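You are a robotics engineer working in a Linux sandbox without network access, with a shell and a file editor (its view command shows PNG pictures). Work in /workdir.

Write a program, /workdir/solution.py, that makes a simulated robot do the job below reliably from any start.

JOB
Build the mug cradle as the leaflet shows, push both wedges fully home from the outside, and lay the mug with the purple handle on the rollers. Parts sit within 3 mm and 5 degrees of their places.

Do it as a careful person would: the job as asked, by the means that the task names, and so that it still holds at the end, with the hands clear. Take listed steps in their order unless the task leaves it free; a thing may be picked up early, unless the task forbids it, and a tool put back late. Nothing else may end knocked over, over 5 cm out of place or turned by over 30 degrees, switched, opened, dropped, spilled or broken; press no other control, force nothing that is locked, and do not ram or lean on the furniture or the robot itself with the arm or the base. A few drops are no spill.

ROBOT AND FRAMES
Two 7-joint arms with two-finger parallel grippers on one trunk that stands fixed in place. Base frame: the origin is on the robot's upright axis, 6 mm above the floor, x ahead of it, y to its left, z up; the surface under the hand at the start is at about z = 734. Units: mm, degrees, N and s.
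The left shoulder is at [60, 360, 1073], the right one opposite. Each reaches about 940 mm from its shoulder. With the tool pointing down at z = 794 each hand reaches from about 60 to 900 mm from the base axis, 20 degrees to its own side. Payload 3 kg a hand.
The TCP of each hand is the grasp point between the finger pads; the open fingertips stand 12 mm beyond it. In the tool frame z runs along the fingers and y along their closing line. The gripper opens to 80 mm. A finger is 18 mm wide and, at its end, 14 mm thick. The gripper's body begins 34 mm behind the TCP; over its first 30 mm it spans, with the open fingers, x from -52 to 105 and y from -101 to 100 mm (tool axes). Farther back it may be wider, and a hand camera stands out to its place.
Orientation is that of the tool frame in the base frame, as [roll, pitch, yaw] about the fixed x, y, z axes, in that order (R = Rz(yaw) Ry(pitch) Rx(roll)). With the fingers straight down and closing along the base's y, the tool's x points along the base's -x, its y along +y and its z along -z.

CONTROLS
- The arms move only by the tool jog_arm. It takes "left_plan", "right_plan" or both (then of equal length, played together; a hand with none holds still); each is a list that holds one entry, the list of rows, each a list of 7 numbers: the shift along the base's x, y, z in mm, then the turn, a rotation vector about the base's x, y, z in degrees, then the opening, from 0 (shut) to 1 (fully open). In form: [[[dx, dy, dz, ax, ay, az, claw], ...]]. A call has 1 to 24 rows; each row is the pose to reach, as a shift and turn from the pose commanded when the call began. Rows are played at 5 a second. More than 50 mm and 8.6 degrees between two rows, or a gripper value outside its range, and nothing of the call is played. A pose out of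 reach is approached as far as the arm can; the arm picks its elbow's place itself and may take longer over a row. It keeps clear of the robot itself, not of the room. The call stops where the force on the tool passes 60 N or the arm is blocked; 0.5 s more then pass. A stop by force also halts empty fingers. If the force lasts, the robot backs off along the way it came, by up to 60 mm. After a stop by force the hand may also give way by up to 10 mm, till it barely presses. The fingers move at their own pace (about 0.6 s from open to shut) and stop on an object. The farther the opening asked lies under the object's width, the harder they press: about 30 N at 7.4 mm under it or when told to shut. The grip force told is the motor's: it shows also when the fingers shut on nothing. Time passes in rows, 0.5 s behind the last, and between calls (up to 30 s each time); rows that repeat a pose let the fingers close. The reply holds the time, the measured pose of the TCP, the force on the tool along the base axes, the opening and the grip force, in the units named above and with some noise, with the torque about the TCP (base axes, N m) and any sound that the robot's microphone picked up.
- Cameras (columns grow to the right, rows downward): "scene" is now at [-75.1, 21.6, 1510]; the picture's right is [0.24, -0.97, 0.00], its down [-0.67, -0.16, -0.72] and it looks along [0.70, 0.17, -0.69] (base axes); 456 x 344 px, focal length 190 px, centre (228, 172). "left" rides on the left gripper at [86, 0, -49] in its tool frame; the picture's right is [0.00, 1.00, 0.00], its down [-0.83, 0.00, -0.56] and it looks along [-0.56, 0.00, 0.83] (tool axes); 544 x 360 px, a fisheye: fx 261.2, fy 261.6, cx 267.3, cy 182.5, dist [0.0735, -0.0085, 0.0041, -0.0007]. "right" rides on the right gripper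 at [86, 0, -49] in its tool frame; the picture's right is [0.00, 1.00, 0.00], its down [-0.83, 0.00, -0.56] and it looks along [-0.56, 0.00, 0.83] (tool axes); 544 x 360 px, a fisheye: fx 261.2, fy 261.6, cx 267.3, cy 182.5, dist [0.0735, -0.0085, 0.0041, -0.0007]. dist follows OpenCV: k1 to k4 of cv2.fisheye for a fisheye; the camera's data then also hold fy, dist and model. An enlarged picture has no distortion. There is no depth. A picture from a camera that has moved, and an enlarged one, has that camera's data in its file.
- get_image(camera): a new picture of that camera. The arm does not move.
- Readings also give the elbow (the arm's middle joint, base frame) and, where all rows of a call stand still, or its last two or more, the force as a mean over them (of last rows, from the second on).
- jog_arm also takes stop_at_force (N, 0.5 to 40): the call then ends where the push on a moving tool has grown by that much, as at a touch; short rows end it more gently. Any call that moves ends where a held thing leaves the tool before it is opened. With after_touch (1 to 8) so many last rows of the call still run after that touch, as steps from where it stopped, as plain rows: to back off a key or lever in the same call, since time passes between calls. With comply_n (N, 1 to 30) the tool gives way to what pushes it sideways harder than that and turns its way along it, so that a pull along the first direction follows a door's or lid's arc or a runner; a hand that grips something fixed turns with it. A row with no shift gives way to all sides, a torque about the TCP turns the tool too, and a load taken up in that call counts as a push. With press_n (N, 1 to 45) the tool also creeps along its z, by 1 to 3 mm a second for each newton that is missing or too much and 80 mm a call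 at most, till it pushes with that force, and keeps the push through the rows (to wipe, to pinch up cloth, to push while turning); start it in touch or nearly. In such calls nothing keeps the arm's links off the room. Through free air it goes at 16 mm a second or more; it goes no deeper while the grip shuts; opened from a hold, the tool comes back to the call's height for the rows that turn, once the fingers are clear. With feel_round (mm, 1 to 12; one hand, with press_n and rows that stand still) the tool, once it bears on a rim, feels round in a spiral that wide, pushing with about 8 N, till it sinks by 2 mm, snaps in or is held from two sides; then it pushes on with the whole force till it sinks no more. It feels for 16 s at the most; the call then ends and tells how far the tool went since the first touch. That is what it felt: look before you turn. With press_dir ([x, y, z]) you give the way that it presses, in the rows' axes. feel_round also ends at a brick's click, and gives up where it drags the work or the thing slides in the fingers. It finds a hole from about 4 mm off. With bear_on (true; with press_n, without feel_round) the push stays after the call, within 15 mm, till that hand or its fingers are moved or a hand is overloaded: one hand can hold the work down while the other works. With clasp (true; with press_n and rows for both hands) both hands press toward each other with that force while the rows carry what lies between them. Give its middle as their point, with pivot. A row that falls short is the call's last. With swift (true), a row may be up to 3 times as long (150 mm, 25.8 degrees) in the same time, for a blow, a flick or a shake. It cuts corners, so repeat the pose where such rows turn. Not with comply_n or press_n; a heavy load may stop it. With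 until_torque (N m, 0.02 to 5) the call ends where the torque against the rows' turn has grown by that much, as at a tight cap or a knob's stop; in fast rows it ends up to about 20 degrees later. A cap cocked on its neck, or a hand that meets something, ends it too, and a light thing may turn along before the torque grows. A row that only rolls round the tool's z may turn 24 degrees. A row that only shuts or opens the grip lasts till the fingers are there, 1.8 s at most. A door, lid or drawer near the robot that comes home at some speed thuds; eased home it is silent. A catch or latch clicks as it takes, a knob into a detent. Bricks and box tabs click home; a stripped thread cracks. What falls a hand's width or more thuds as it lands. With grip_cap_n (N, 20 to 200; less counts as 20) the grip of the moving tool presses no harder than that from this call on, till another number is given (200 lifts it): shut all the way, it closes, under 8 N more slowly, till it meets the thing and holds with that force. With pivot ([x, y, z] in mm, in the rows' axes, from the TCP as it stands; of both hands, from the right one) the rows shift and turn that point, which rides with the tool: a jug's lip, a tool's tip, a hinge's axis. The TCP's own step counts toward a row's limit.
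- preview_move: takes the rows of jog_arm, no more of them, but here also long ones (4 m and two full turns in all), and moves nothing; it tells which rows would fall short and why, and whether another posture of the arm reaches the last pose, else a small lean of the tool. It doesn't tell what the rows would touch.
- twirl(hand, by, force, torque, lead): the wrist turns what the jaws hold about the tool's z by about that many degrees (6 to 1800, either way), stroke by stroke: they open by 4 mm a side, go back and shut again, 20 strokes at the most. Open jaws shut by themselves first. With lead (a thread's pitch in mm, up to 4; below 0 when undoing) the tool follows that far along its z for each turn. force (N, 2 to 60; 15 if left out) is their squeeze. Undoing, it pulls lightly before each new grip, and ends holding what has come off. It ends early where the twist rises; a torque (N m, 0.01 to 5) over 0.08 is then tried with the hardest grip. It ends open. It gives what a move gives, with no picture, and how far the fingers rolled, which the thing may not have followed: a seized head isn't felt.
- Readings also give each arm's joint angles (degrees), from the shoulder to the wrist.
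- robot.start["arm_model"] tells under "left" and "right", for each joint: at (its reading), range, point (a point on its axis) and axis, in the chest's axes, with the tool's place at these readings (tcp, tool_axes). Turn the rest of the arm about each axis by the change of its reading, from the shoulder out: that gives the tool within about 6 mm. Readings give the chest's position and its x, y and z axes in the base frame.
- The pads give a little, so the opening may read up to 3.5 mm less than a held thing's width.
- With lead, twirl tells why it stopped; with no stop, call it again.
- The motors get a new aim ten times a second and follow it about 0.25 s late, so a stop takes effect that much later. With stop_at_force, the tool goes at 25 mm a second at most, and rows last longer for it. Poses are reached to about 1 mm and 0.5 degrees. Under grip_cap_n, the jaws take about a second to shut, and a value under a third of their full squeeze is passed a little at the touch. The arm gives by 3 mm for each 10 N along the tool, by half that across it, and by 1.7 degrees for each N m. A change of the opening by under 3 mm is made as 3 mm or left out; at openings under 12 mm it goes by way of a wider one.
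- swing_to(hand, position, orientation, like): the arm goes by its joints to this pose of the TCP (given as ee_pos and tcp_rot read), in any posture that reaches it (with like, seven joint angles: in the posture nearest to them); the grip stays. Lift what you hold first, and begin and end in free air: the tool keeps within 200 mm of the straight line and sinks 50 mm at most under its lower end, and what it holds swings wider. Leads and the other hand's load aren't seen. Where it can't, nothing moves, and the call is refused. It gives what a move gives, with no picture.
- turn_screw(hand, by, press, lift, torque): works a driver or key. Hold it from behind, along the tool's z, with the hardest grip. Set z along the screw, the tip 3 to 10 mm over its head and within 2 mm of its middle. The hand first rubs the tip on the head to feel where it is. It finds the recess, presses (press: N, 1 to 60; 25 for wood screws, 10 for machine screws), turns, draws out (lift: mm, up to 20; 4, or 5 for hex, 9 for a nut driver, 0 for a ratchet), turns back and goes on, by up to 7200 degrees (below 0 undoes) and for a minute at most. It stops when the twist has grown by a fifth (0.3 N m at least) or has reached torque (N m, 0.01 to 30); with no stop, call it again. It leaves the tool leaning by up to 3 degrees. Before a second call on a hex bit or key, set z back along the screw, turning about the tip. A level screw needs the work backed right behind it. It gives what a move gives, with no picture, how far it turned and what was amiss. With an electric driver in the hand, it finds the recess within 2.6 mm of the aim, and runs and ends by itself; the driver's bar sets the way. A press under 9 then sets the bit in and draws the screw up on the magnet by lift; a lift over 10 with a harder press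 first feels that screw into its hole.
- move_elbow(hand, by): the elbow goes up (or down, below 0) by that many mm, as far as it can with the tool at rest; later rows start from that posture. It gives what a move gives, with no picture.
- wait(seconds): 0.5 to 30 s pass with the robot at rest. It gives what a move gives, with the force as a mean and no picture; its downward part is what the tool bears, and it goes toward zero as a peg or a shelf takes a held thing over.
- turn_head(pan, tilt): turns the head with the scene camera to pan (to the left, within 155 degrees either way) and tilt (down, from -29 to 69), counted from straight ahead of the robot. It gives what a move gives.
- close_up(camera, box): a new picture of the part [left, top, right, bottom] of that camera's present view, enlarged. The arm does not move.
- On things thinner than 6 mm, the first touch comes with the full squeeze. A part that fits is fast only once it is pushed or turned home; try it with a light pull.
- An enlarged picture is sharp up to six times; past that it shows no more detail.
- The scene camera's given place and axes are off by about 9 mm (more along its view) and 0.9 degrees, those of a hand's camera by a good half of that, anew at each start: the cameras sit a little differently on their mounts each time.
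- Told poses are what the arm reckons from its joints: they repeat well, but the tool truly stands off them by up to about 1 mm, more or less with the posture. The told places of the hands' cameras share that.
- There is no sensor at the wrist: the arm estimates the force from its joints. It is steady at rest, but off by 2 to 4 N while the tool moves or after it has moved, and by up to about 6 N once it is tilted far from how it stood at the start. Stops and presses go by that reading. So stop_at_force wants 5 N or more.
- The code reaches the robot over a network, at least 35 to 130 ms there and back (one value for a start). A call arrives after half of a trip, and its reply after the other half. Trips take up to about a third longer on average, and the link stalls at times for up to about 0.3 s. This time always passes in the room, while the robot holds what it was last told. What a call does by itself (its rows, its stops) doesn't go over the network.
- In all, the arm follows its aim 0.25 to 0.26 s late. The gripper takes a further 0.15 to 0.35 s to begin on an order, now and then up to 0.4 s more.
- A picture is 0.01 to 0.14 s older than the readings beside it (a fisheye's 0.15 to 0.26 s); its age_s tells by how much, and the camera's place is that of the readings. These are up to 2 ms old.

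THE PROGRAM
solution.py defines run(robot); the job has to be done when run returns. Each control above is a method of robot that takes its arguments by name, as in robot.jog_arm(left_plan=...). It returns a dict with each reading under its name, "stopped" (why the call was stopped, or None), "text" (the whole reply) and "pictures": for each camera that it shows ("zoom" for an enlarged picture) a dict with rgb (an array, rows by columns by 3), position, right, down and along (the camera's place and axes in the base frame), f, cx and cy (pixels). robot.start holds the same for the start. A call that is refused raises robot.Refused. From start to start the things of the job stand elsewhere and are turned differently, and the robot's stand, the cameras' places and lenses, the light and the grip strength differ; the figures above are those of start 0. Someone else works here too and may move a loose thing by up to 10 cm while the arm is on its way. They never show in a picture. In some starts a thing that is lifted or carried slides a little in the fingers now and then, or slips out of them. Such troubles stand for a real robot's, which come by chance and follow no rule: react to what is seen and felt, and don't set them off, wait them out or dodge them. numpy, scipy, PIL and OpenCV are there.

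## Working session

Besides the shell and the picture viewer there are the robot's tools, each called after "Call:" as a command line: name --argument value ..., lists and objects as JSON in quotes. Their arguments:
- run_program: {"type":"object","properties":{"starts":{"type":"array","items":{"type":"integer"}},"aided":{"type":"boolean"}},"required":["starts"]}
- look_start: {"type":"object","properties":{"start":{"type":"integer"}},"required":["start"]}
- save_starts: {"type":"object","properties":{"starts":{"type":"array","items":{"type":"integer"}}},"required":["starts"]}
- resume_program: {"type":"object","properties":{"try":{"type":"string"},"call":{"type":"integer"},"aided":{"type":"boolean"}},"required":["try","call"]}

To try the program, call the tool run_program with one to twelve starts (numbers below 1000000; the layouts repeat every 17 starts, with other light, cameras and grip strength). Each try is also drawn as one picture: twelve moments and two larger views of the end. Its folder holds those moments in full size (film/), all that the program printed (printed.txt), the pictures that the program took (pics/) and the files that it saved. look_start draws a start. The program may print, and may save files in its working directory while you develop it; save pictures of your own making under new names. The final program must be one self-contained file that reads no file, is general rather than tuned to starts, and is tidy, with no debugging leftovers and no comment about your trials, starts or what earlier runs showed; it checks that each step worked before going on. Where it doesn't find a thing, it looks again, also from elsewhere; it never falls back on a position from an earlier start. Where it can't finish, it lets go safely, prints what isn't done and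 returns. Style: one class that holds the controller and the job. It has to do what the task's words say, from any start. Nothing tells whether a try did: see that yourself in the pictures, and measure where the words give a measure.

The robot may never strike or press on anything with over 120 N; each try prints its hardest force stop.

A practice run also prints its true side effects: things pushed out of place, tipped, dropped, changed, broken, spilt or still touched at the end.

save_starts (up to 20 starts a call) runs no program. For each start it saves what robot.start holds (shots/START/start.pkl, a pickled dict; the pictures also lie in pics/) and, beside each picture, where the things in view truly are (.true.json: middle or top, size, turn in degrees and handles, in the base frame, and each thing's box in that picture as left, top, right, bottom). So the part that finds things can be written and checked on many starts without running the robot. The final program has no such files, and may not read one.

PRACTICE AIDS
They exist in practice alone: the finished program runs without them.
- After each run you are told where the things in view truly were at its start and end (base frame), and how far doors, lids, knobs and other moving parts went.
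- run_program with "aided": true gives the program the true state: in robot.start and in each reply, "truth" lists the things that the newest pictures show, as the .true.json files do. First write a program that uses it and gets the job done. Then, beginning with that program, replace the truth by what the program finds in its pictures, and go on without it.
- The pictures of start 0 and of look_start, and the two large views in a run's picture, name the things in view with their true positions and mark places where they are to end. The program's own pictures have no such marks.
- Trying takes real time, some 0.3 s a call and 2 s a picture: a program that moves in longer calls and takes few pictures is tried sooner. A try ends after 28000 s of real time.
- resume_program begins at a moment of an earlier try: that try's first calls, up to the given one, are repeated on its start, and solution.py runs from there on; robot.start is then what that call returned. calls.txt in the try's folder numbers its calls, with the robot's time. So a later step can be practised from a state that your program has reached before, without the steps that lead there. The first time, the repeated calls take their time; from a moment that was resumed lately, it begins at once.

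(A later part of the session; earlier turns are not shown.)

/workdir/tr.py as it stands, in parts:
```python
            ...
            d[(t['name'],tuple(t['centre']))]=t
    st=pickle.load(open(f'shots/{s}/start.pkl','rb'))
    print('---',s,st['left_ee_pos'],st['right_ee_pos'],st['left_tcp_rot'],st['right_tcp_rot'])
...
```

Call:
run_program --starts '[0]' --aided true

```text
start 0: the program ran to its end; ended at 2 s after 7 calls; force stops 0; side effects: none; picture: runs/003_start0/film.png
truly, at the start (base frame, mm): cradle cheek middle [757.0, 303.0, 810.0], turned -86.0 degrees; rubber roller middle [788.0, -86.0, 762.0], turned 4.0 degrees; locking wedge middle [627.0, 324.0, 756.0], turned -119.0 degrees; cradle cheek middle [761.0, 245.0, 810.0], turned -86.0 degrees; rubber roller middle [792.0, -138.0, 762.0], turned 4.0 degrees; locking wedge middle [598.0, 203.0, 756.0], turned -76.0 degrees; hand rest middle [621.0, 66.0, 753.0], turned -84.0 degrees; blank mug with a purple handle middle [668.0, 436.0, 793.0], turned 4.0 degrees; slotted block middle [773.0, 275.0, 754.0], turned -86.0 degrees; roller rest middle [790.0, -112.0, 750.0], turned -86.0 degrees; cradle base middle [756.0, 75.0, 756.0], turned -86.0 degrees; cradle parts board middle [720.0, 72.0, 740.0], turned -86.0 degrees
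truly, at the end (base frame, mm): cradle cheek middle [757.0, 303.0, 810.0], turned -86.0 degrees; rubber roller middle [788.0, -86.0, 762.0], turned 4.0 degrees; locking wedge middle [627.0, 324.0, 756.0], turned -119.0 degrees; cradle cheek middle [761.0, 245.0, 810.0], turned -86.0 degrees; rubber roller middle [792.0, -138.0, 762.0], turned 4.0 degrees; locking wedge middle [598.0, 203.0, 756.0], turned -76.0 degrees; hand rest middle [621.0, 66.0, 753.0], turned -84.0 degrees; blank mug with a purple handle middle [668.0, 436.0, 793.0], turned 4.0 degrees; cradle base middle [756.0, 75.0, 756.0], turned -86.0 degrees; roller rest middle [790.0, -112.0, 750.0], turned -86.0 degrees; cradle parts board middle [720.0, 72.0, 740.0], turned -86.0 degrees; slotted block middle [773.0, 275.0, 754.0], turned -86.0 degrees; mug cradle leaflet middle [1032.0, 29.0, 867.0], turned -85.0 degrees
 'left_elbow', 'right_ee_pos', 'right_tcp_rot', 'right_ft_force', 'right_ft_torque', 'right_opening', 'right_grip_force', 'right_joint angles', 'right_elbow', 'right hand out of reach, approached as far as the arm can', "right joints allow a turn about the tool's z of", 'chest position', 'chest axes', 'head pan, tilt', 'truth', 'pictures']) dict_keys([])
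taken
[{'name': 'cradle cheek', 'centre': [757.0, 303.0, 810.0], 'size': [9.0, 139.0, 121.0], 'yaw': -86.0, 'tilt': 0, 'foot_top_z': [750.0, 871.0]}, {'name': 'rubber roller', 'centre': [788.0, -86.0, 762.0], 'size': [148.0, 23.0, 23.0], 'yaw': 4.0, 'tilt': 0, 'foot_top_z': [751.0, 774.0]}, {'name': 'locking wedge', 'centre': [627.0, 324.0, 756.0], 'size': [37.0, 8.0, 20.0], 'yaw': -119.0, 'tilt': 0, 'foot_top_z': [746.0, 767.0]}, {'name': 'cradle cheek', 'centre': [761.0, 245.0, 810.0], 'size': [9.0, 139.0, 121.0], 'yaw': -86.0, 'tilt': 0, 'foot_top_z': [750.0, 871.0]}, {'name': 'rubber roller', 'centre': [792.0, -138.0, 762.0], 'size': [148.0, 23.0, 23.0], 'yaw': 4.0, 'tilt': 0, 'foot_top_z': [751.0, 774.0]}, {'name': 'locking wedge', 'centre': [598.0, 203.0, 756.0], 'size': [37.0, 8.0, 20.0], 'yaw': -76.0, 'tilt': 0, 'foot_top_z': [746.0, 767.0]}, {'name': 'hand rest', 'centre': [621.0, 66.0, 753.0], 'size': [218.0, 41.0, 15.0], 'yaw': -84.0, 'tilt': 0, 'foot_top_z': [746.0, 761.0]}, {'name': 'blank mug with a purple handle', 'centre': [668.0, 436.0, 793.0], 'size': [121.0, 80.0, 94.0], 'yaw': 4.0, 'tilt': 0, 'foot_top_z': [746.0, 840.0]}, {'name': 'cradle base', 'centre': [756.0, 75.0, 756.0], 'size': [205.0, 161.0, 19.0], 'yaw': -86.0, 'tilt': 0, 'foot_top_z': [746.0, 765.0]}, {'name': 'roller rest', 'centre': [790.0, -112.0, 750.0], 'size': [83.0, 143.0, 7.0], 'yaw': -86.0, 'tilt': 0, 'foot_top_z': [746.0, 753.0]}, {'name': 'cradle parts board', 'centre': [720.0, 72.0, 740.0], 'size': [793.0, 324.0, 12.0], 'yaw': -86.0, 'tilt': 0, 'foot_top_z': [734.0, 746.0]}, {'name': 'slotted block', 'centre': [773.0, 275.0, 754.0], 'size': [98.0, 117.0, 16.0], 'yaw': -86.0, 'tilt': 0, 'foot_top_z': [746.0, 762.0]}, {'name': 'mug cradle leaflet', 'centre': [1032.0, 29.0, 867.0],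 'size': [420.0, 193.0, 265.0], 'yaw': -85.0, 'tilt': 0, 'foot_top_z': [734.0, 999.0]}]
{'position': array([ 660.7,  -11.6, 1141. ]), 'right': array([-0.0024,  1.    , -0.0013]), 'down': array([0.8271, 0.0028, 0.5622]), 'along': array([ 5.622e-01,  4.000e-04, -8.270e-01]), 'f': 634.2, 'cx': 263.8, 'cy': 365.2, 'age_s': 0.176} (544, 544, 3)
```

```bash
cd /workdir; head -c 3000 runs/003_start0/printed.txt; ls runs/003_start0/pics runs/003_start0/film; cat runs/003_start0/calls.txt
cat > mont.py <<'E'
import sys, cv2, numpy as np
def mont(files,out,cols=2,scale=1.0):
    ims=[cv2.imread(f) if isinstance(f,str) else f for f in files]
    ims=[cv2.resize(i,None,fx=scale,fy=scale,interpolation=cv2.INTER_CUBIC) for i in ims]
    h=max(i.shape[0] for i in ims); w=max(i.shape[1] for i in ims)
    rows=(len(ims)+cols-1)//cols
    M=np.zeros((rows*h,cols*w,3),np.uint8)
    for k,i in enumerate(ims):
        M[k//cols*h:k//cols*h+i.shape[0],k%cols*w:k%cols*w+i.shape[1]]=i
    cv2.imwrite(out,M)
if __name__=='__main__':
    mont(sys.argv[4:],sys.argv[1],int(sys.argv[2]),float(sys.argv[3]))
E
python3 mont.py pics/m.png 3 1.3 runs/003_start0/pics/00[1-9]*.png
```

```text
/workdir/runs/003_start0 ['.link', 'solution.py', 'printed.txt', 'pics'] True
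5.29 times; it has an f, cx and cy of its own
{'position': array([ -75.1,   21.6, 1510. ]), 'right': array([ 0.236 , -0.9718,  0.    ]), 'down': array([-0.672 , -0.1632, -0.7224]), 'along': array([ 0.702 ,  0.1705, -0.6915]), 'f': 1006.9, 'cx': 45.4, 'cy': 407.5, 'age_s': 0.033} (344, 456, 3)
clock: 2.2
left_ee_pos: [570.1, 402.7, 1026.5]
left_tcp_rot: [180.0, 0.0, 180.0]
left_ft_force: [0.6, 0.1, -0.5]
left_ft_torque: [-0.09, 0.13, -0.13]
left_opening: 79.9
left_grip_force: 0.1
left_joint angles: [-5.0, -3.2, 0.2, 129.3, 0.0, 53.9, -4.8]
left_elbow: [125.1, 365.1, 1393.2]
right_ee_pos: [747.6, -11.4, 1092.0]
right_tcp_rot: [-180.0, 0.0, 180.0]
right_ft_force: [1.5, 0.7, -0.1]
right_ft_torque: [-0.14, 0.34, 0.12]
right_opening: 79.9
right_grip_force: 0.0
right_joint angles: [25.2, 57.8, 6.2, 25.6, -5.3, 96.8, 27.8]
right_elbow: [338.2, -219.9, 1171.9]
right hand out of reach, approached as far as the arm can: row 6 (row 6: the arm is stretched; short by 16.0 mm and 0.0 degrees)
right joints allow a turn about the tool's z of: [90.0, -240.0]
chest position: [0.2, -0.1, 1073.0]
chest axes: [[1.0, 0.0001, -0.0001], [-0.0001, 1.0, 0.0], [0.0001, 0.0, 1.0]]
head pan, tilt: [13.7, 43.7]
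dict_keys(['stopped', 'text', 'clock', 'left_ee_pos', 'left_tcp_rot', 'left_ft_force', 'left_ft_torque', 'left_opening', 'left_grip_force', 'left_joint angles', 'left_elbow', 'right_ee_pos', 'right_tcp_rot', 'right_ft_force', 'right_ft_torque', 'right_opening', 'right_grip_force', 'right_joint angles', 'right_elbow', 'right hand out of reach, approached as far as the arm can', "right joints allow a turn about the tool's z of", 'chest position', 'chest axes', 'head pan, tilt', 'truth', 'pictures']) dict_keys([])
taken
[{'name': 'cradle cheek', 'centre': [757.0, 303.0, 810.0], 'size': [9.0, 139.0, 121.0], 'yaw': -86.0, 'tilt': 0, 'foot_top_z': [750.0, 871.0]}, {'name': 'rubber roller', 'centre': [788.0, -86.0, 762.0], 'size': [148.0, 23.0, 23.0], 'yaw': 4.0, 'tilt': 0, 'foot_top_z': [751.0, 774.0]}, {'name': 'locking wedge', 'centre': [627.0, 324.0, 756.0], 'size': [37.0, 8.0, 20.0], 'yaw': -119.0, 'tilt': 0, 'foot_top_z': [746.0, 767.0]}, {'name': 'cradle cheek', 'centre': [761.0, 245.0, 810.0], 'size': [9.0, 139.0, 121.0], 'yaw': -86.0, 'tilt': 0, 'foot_top_z': [750.0, 871.0]}, {'name': 'rubber roller', 'centre': [792.0, -138.0, 762.0], 'size': [148.0, 23.0, 23.0], 'yaw': 4.0, 'tilt': 0, 'foot_top_z': [751.0, 774.0]}, {'name': 'locking wedge', 'centre': [598.0, 203.0, 756.0], 'size': [37.0, 8.0, 20.0], 'yaw': -76.0, 'tilt': 0, 'foot_top_z': [746.0, 767.0]}, {'name': 'hand rest', 'centre': [621.0, 66.0, 753.0], 'size': [218.0, 41.0, 15.0], 'yaw': -84.0, 'tilt': 0, 'foot_top_z': [746.0, 761.0]}, {'name': 'blank mug with a purple handle', 'centre': [668.0, 436.0, 793.0], 'size': [121.0, 80.0, 94.0], 'yaw': 4.0, 'tilt': 0, 'foot_top_z': [746.0, 840.0]}, {'name': 'cradle base', 'centre': [756.0, 75runs/003_start0/film:
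00_0s.png
01_0s.png
02_0s.png
03_0s.png
04_0s.png
05_0s.png
06_2s.png
07_2s.png
08_2s.png
09_2s.png
10_2s.png
11_2s.png

runs/003_start0/pics:
000_left.json
000_left.png
000_right.json
000_right.png
000_scene.json
000_scene.png
001_zoom.json
001_zoom.png
002_zoom.json
002_zoom.png
003_zoom.json
003_zoom.png
005_right.json
005_right.png
006_zoom.json
006_zoom.png
007_zoom.json
007_zoom.png
1 0.0 s close_up
2 0.1 s close_up
3 0.1 s close_up
4 2.2 s jog_arm
5 2.3 s get_image
6 2.3 s close_up
7 2.4 s close_up
```

View /workdir/pics/m.png

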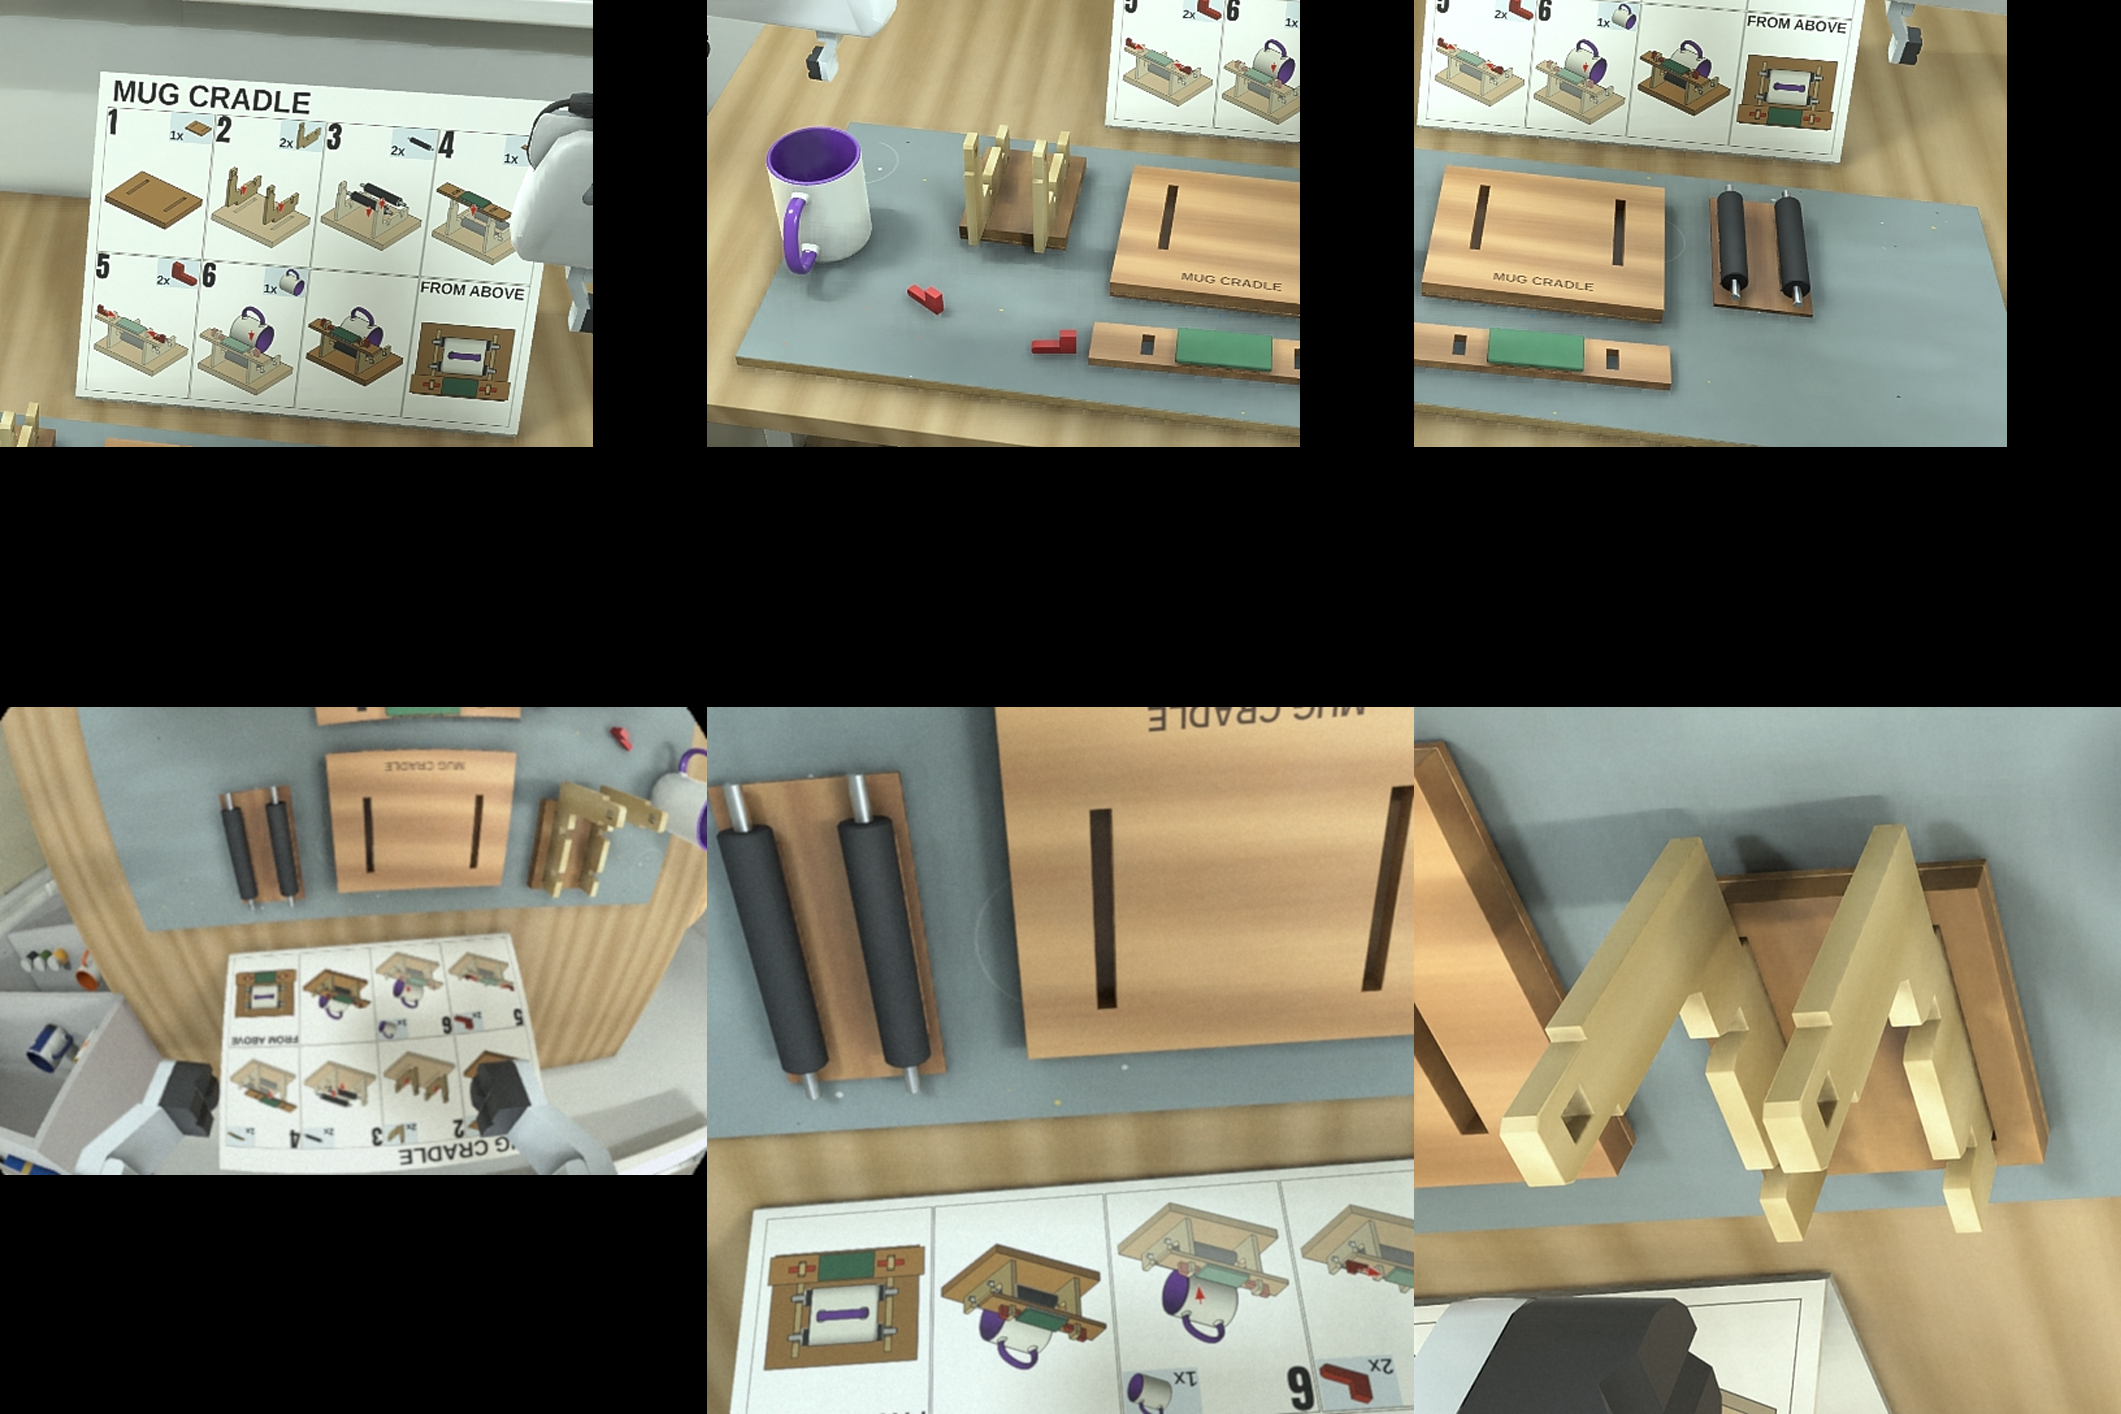

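View /workdir/runs/003_start0/film.png

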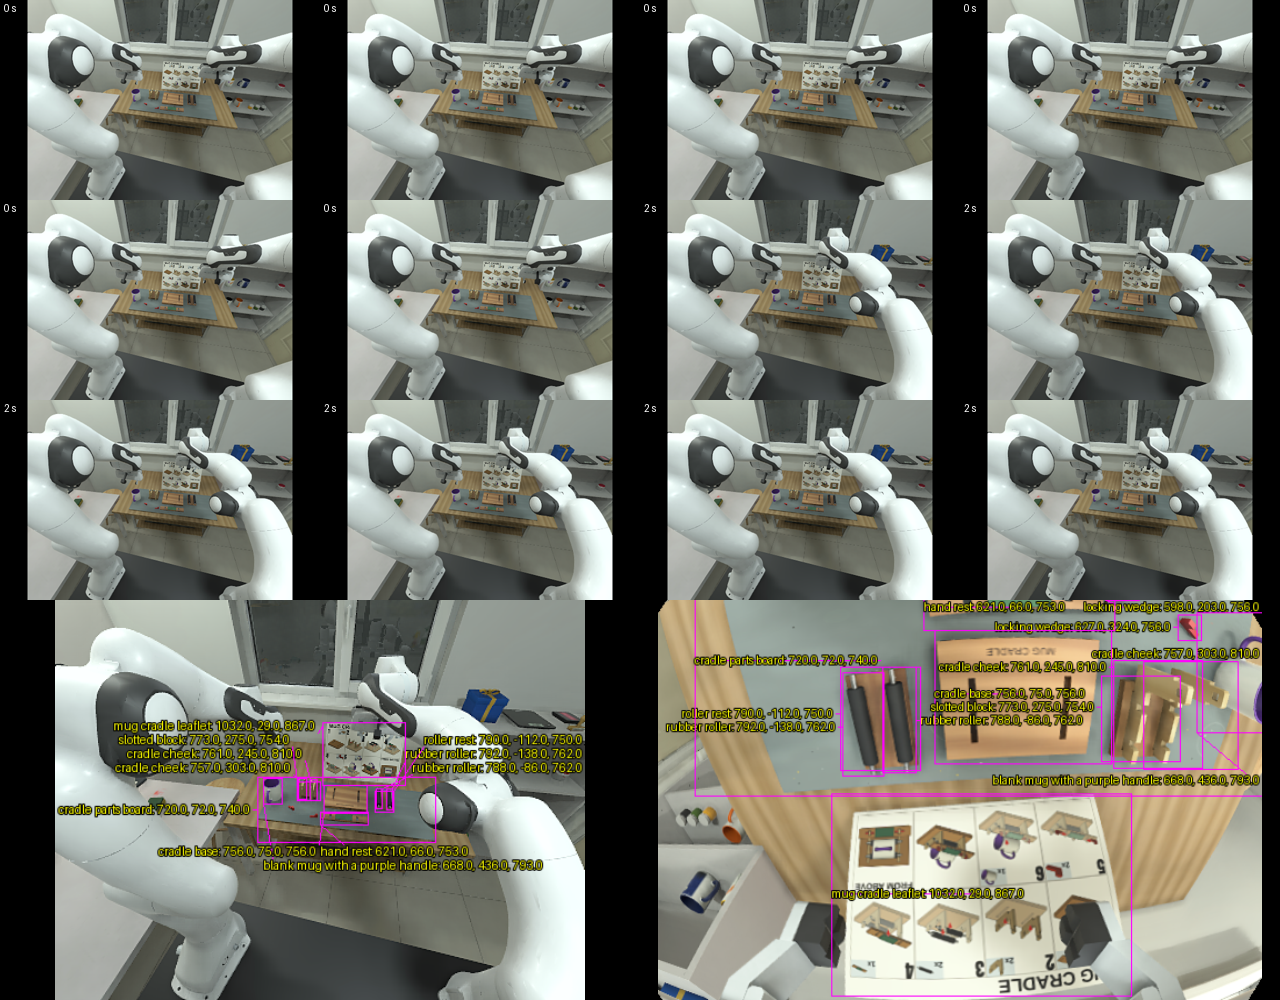

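```bash
cd /workdir; cat > lib0.py <<'E'
import numpy as np, pickle, cv2, json
from scipy.spatial.transform import Rotation as Rot
np.set_printoptions(precision=2,suppress=True,linewidth=160)
def rv(v): return Rot.from_rotvec(np.radians(np.array(v,float))).as_matrix()
def logd(R): return np.degrees(Rot.from_matrix(R).as_rotvec())
DOWN=np.diag([-1.,1,-1])
def project(pic,P):
    P=np.atleast_2d(P)-np.array(pic['position'])
    c=P@np.array([pic['right'],pic['down'],pic['along']]).T
    if pic.get('model')=='fisheye':
        r=np.hypot(c[:,0],c[:,1])+1e-9; t=np.arctan2(r,c[:,2]); k=pic['dist']
        d=t*(1+k[0]*t**2+k[1]*t**4+k[2]*t**6+k[3]*t**8)/r
        return np.c_[pic['f']*c[:,0]*d+pic['cx'],pic['fy']*c[:,1]*d+pic['cy']]
    return np.c_[pic['f']*c[:,0]/c[:,2]+pic['cx'],pic.get('fy',pic['f'])*c[:,1]/c[:,2]+pic['cy']]
class B:
    def __init__(s,robot):
        s.r=robot; s.last=robot.start; s.claw={h:(1. if s.last[h+'_grip_force']<3 else 0.)*min(1,s.last[h+'_opening']/80) for h in('left','right')}
        s.cmd={h:s.pose(h) for h in('left','right')}; s.n=0; s.pics={}
    def pose(s,h): return np.array(s.last[h+'_ee_pos'],float),Rot.from_euler('xyz',s.last[h+'_tcp_rot'],degrees=True).as_matrix()
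    def move(s,h,p=None,R=None,claw=None,step=40,turn=8,hold=0,**kw):
        p0,R0=s.cmd[h]; p=p0 if p is None else np.array(p,float); R=R0 if R is None else R
        if claw is not None: s.claw[h]=claw
        d=p-p0; w=logd(R@R0.T); n=max(1,int(np.ceil(max(np.linalg.norm(d)/step,np.linalg.norm(w)/turn))))
        k=0
        while k<n:
            m=min(24-hold,n-k)
            rows=[list(map(float,[*(d*i/n),*(w*i/n),s.claw[h]])) for i in range(1,m+1)]
            k+=m
            if k==n: rows+=[rows[-1]]*hold
            s.last=s.r.jog_arm(**{h+'_plan':[rows]},**kw)
            extra={a:b for a,b in s.last.items() if not a.startswith(('left_','right_','chest','head','clock','text','truth','pictures')) and 'joints allow' not in a and b is not None}
            if extra: print('   !',extra)
            if s.last['stopped'] or any('reach' in a for a in extra):
                s.cmd[h]=s.pose(h); return False
        s.cmd[h]=(p,R); return True
    def st(s,h,tag=''):
        p,R=s.pose(h); print(tag,h,p,'err',p-s.cmd[h][0],logd(R@s.cmd[h][1].T),'F',s.last[h+'_ft_force'],'T',s.last[h+'_ft_torque'],'open',s.last[h+'_opening'],s.last[h+'_grip_force'],'q',s.last[h+'_joint angles'])
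    def save(s,pic,cam,tag,r):
        s.n+=1
        d=dict(pic); d['cam']=cam; d['tools']={h:s.pose(h) for h in('left','right')}; d['open']={h:s.last[h+'_opening'] for h in('left','right')}; d['truth']=r.get('truth')
        pickle.dump(d,open(f'v{s.n:03d}_{tag}.pkl','wb')); cv2.imwrite(f'v{s.n:03d}_{tag}.png',pic['rgb'][:,:,::-1])
        s.truth=r.get('truth')
    def img(s,cam,tag=''):
        r=s.r.get_image(camera=cam); pic=r['pictures'][cam]; s.pics[cam]=pic; s.save(pic,cam,tag or cam,r); return pic
    def zoom(s,cam,box,tag=''):
        r=s.r.close_up(camera=cam,box=[int(round(b)) for b in box]); pic=r['pictures']['zoom']; s.save(pic,cam,tag or 'z',r); return pic
    def zoom_at(s,cam,P,rad,tag=''):
        pic=s.pics[cam]; uv=project(pic,P)[0]; k=rad*pic['f']/np.linalg.norm(np.array(P)-pic['position'])
        H,W=pic['rgb'].shape[:2]
        return s.zoom(cam,[max(0,uv[0]-k),max(0,uv[1]-k),min(W,uv[0]+k),min(H,uv[1]+k)],tag)
    def tr(s,name):
        return [t for t in s.truth if name in t['name']]
E
cat > solution.py <<'E'
import sys; sys.path.insert(0,'/workdir')
from lib0 import *
def run(robot):
    b=B(robot)
    b.move('right',[790,-30,980],rv([0,0,12])@rv([0,-25,0])@DOWN); b.st('right')
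    b.img('right')
    pic=b.pics['right']
    c=np.array([1032,29,867.]); ey=np.array([-.087,.996,0]); up=np.array([.5,.04,.86])
    for r in (45,-70):
        for col in (150,50,-50,-150):
            b.zoom_at('right',c+ey*col+up*r,70,'leaf')
    # cheeks from the side
    b.move('right',[650,-30,980],rv([0,0,60])@rv([0,-25,0])@DOWN); b.st('right')
    b.move('right',[730,130,930],rv([0,0,85])@rv([0,-35,0])@DOWN); b.st('right')
    b.img('right'); b.zoom_at('right',[761,245,810],100,'cheek'); b.zoom_at('right',[668,436,793],70,'mug')
    b.zoom_at('right',[570,402,1080],130,'hand')
    b.move('left',[540,402,960],rv([0,0,-35])@DOWN); b.zoom_at('right',[540,402,1020],150,'hand')
    b.move('left',[540,402,960],rv([0,0,30])@DOWN); b.zoom_at('right',[540,402,1020],150,'hand')
    b.move('left',[540,402,960],rv([0,0,-60])@DOWN); b.zoom_at('right',[540,402,1020],150,'hand')
    b.st('left'); print(b.last['text'])
    b.zoom('left',[50,230,180,360],'fing'); b.zoom('left',[350,230,480,360],'fing')
    b.move('left',claw=0,hold=4); b.zoom('left',[200,225,335,360],'fing'); b.st('left')
    b.zoom_at('right',[540,402,980],60,'hand')
    b.move('left',[540,402,960],rv([0,0,30])@DOWN); b.zoom_at('right',[540,402,980],60,'hand')
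E
```

```text
(no output)
```

Call:
run_program --starts '[0]' --aided true

```text
start 0: the program ran to its end; ended at 20 s after 29 calls; force stops 0; side effects: none; picture: runs/004_start0/film.png
truly, at the start (base frame, mm): cradle cheek middle [757.0, 303.0, 810.0], turned -86.0 degrees; rubber roller middle [788.0, -86.0, 762.0], turned 4.0 degrees; locking wedge middle [627.0, 324.0, 756.0], turned -119.0 degrees; cradle cheek middle [761.0, 245.0, 810.0], turned -86.0 degrees; rubber roller middle [792.0, -138.0, 762.0], turned 4.0 degrees; locking wedge middle [598.0, 203.0, 756.0], turned -76.0 degrees; hand rest middle [621.0, 66.0, 753.0], turned -84.0 degrees; blank mug with a purple handle middle [668.0, 436.0, 793.0], turned 4.0 degrees; slotted block middle [773.0, 275.0, 754.0], turned -86.0 degrees; roller rest middle [790.0, -112.0, 750.0], turned -86.0 degrees; cradle base middle [756.0, 75.0, 756.0], turned -86.0 degrees; cradle parts board middle [720.0, 72.0, 740.0], turned -86.0 degrees
truly, at the end (base frame, mm): cradle cheek middle [757.0, 303.0, 810.0], turned -86.0 degrees; rubber roller middle [788.0, -86.0, 762.0], turned 4.0 degrees; locking wedge middle [627.0, 324.0, 756.0], turned -119.0 degrees; cradle cheek middle [761.0, 245.0, 810.0], turned -86.0 degrees; rubber roller middle [792.0, -138.0, 762.0], turned 4.0 degrees; locking wedge middle [598.0, 203.0, 756.0], turned -76.0 degrees; hand rest middle [621.0, 66.0, 753.0], turned -84.0 degrees; blank mug with a purple handle middle [668.0, 436.0, 793.0], turned 4.0 degrees; cradle base middle [756.0, 75.0, 756.0], turned -86.0 degrees; cradle parts board middle [720.0, 72.0, 740.0], turned -86.0 degrees; slotted block middle [773.0, 275.0, 754.0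], turned -86.0 degrees; roller rest middle [790.0, -112.0, 750.0], turned -86.0 degrees; mug cradle leaflet middle [1032.0, 29.0, 867.0], turned -85.0 degrees
 right [789.4 -29.6 981.3] err [-0.6  0.4  1.3] [-0.26  0.35 -0.18] F [0.7, 0.2, -0.2] T [-0.06, 0.26, 0.07] open 79.9 0.1 q [21.7, 39.9, 4.2, 81.2, -13.8, 35.6, 22.0]
 right [649.7 -29.5 980.4] err [-0.3  0.5  0.4] [ 0.13 -0.18  0.26] F [1.1, 1.5, -0.7] T [-0.09, 0.28, 0.07] open 79.9 0.1 q [-6.0, 23.6, 35.7, 113.9, 1.7, 25.6, -36.9]
 right [729.8 130.6 929.4] err [-0.2  0.6 -0.6] [0.01 0.08 0.06] F [-0.2, 0.6, 1.0] T [-0.18, 0.28, 0.29] open 79.9 0.0 q [7.8, 59.8, 39.3, 67.7, -4.9, 40.1, -57.4]
 left [540.4 402.  960.2] err [0.4 0.  0.2] [-0.05  0.09 -0.2 ] F [-0.9, -0.2, -0.3] T [-0.05, -0.04, -0.17] open 79.9 0.0 q [-3.4, -1.9, -1.6, 138.8, -0.1, 43.2, -65.2]
clock: 13.6
left_ee_pos: [540.4, 402.0, 960.2]
left_tcp_rot: [-179.9, 0.0, 119.8]
left_ft_force: [-0.9, -0.2, -0.3]
left_ft_torque: [-0.05, -0.04, -0.17]
left_opening: 79.9
left_grip_force: 0.0
left_joint angles: [-3.4, -1.9, -1.6, 138.8, -0.1, 43.2, -65.2]
left_elbow: [132.0, 367.1, 1391.9]
right_ee_pos: [730.0, 130.5, 929.8]
right_tcp_rot: [180.0, 35.1, -95.1]
right_ft_force: [-0.9, 1.1, 1.9]
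right_ft_torque: [-0.32, 0.27, 0.21]
right_opening: 79.9
right_grip_force: 0.1
right_joint angles: [7.8, 59.7, 39.3, 67.8, -4.8, 39.8, -57.3]
right_elbow: [355.1, -267.0, 1176.9]
left joints allow a turn about the tool's z of: [140.0, -180.0]
chest position: [0.1, -0.1, 1073.0]
chest axes: [[1.0, 0.0, 0.0], [0.0, 1.0, 0.0], [0.0, 0.0, 1.0]]
head pan, tilt: [13.7, 43.7]
 left [540.4 402.2 960.2] err [0.4 0.2 0.2] [-0.05  0.09 -0.  ] F [-0.9, -0.2, -0.3] T [-0.04, -0.05, -0.17] open 0.0 20.8 q [-3.4, -1.9, -1.6, 138.8, -0.1, 43.2, -65.0]
```

```bash
cd /workdir; ls runs/004_start0/*.png | xargs -n1 basename | tr '\n' ' '; python3 - <<'E'
from mont import *
import glob
mont([cv2.imread(f)[::-1,::-1] for f in sorted(glob.glob('runs/004_start0/*leaf.png'))],'pics/m.png',4,0.9)
mont([cv2.imread(f)[::-1,::-1] for f in sorted(glob.glob('runs/004_start0/v0[12]*.png'))],'pics/m2.png',4,0.9)
E
```

```text
film.png v001_right.png v002_leaf.png v003_leaf.png v004_leaf.png v005_leaf.png v006_leaf.png v007_leaf.png v008_leaf.png v009_leaf.png v010_right.png v011_cheek.png v012_mug.png v013_hand.png v014_hand.png v015_hand.png v016_hand.png v017_fing.png v018_fing.png v019_fing.png v020_hand.png v021_hand.png 
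```

View /workdir/pics/m.png

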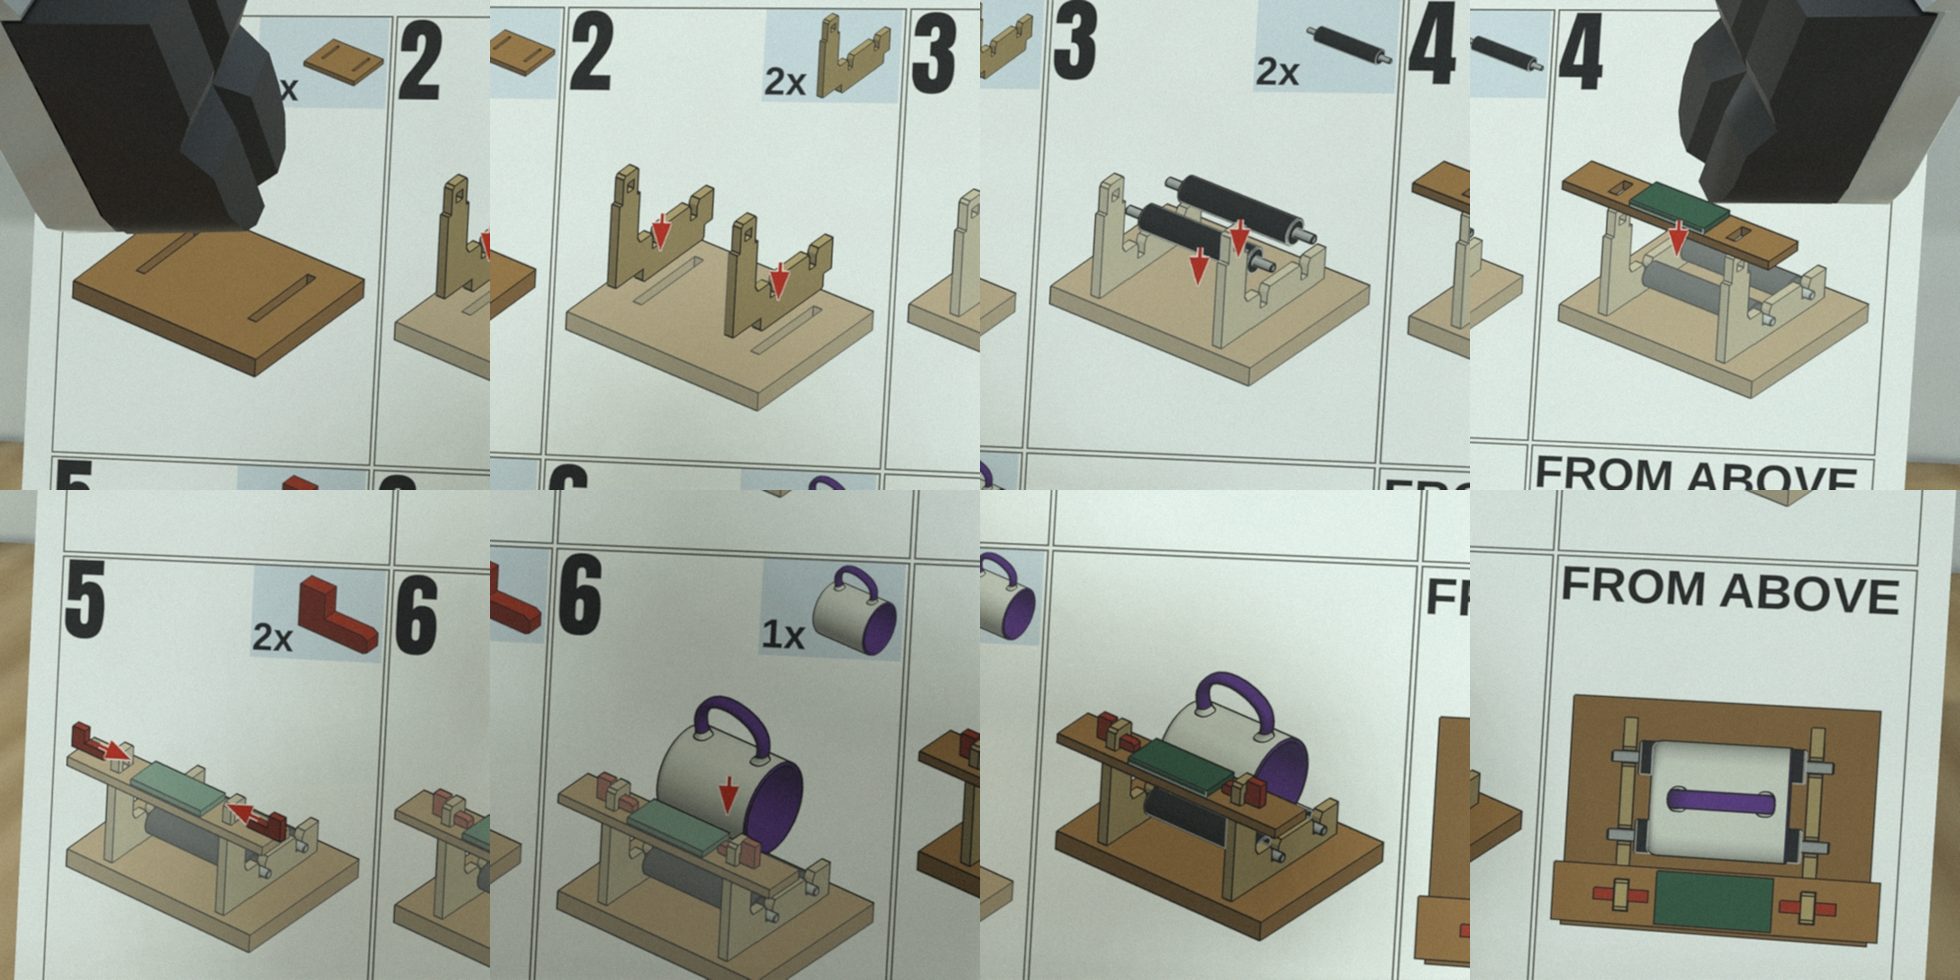

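View /workdir/pics/m2.png

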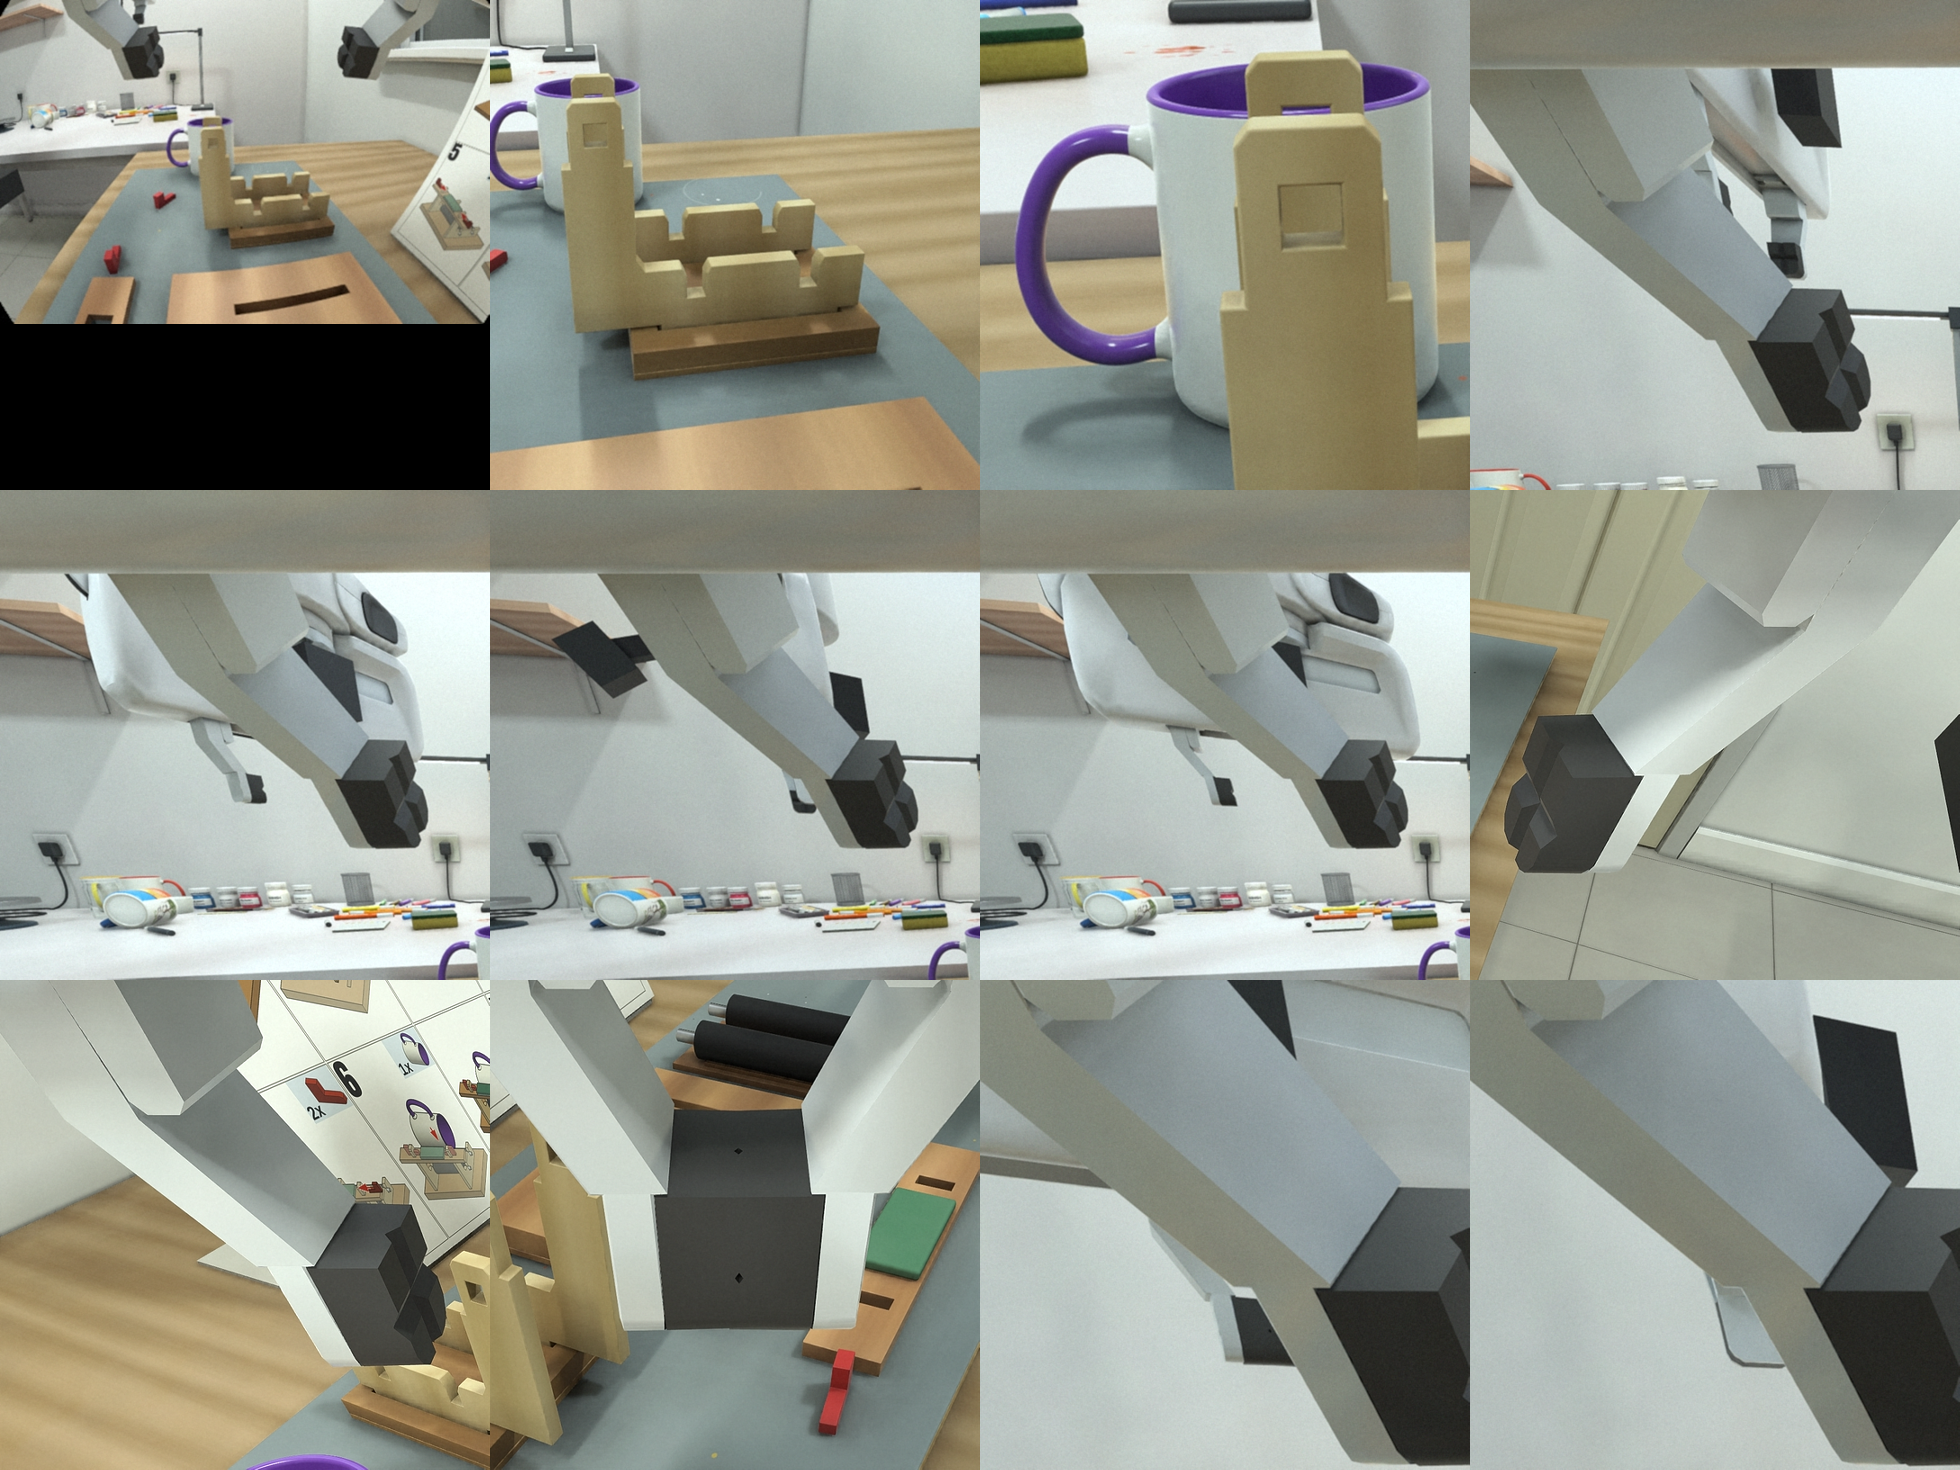

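```bash
cd /workdir; python3 - <<'E'
from mont import *
import glob,pickle
ims=[]
for s in range(1,17):
    st=pickle.load(open(f'shots/{s}/start.pkl','rb'))
    a=st['pictures']['left']['rgb'][:300,:440][::-1,::-1,::-1]; b=st['pictures']['right']['rgb'][:300,140:][::-1,::-1,::-1]
    im=np.ascontiguousarray(np.hstack([a,b])); cv2.putText(im,str(s),(5,30),0,1,(0,0,255),2); ims.append(im)
mont(ims,'pics/m.png',3,0.79)
E
```

```text
(no output)
```

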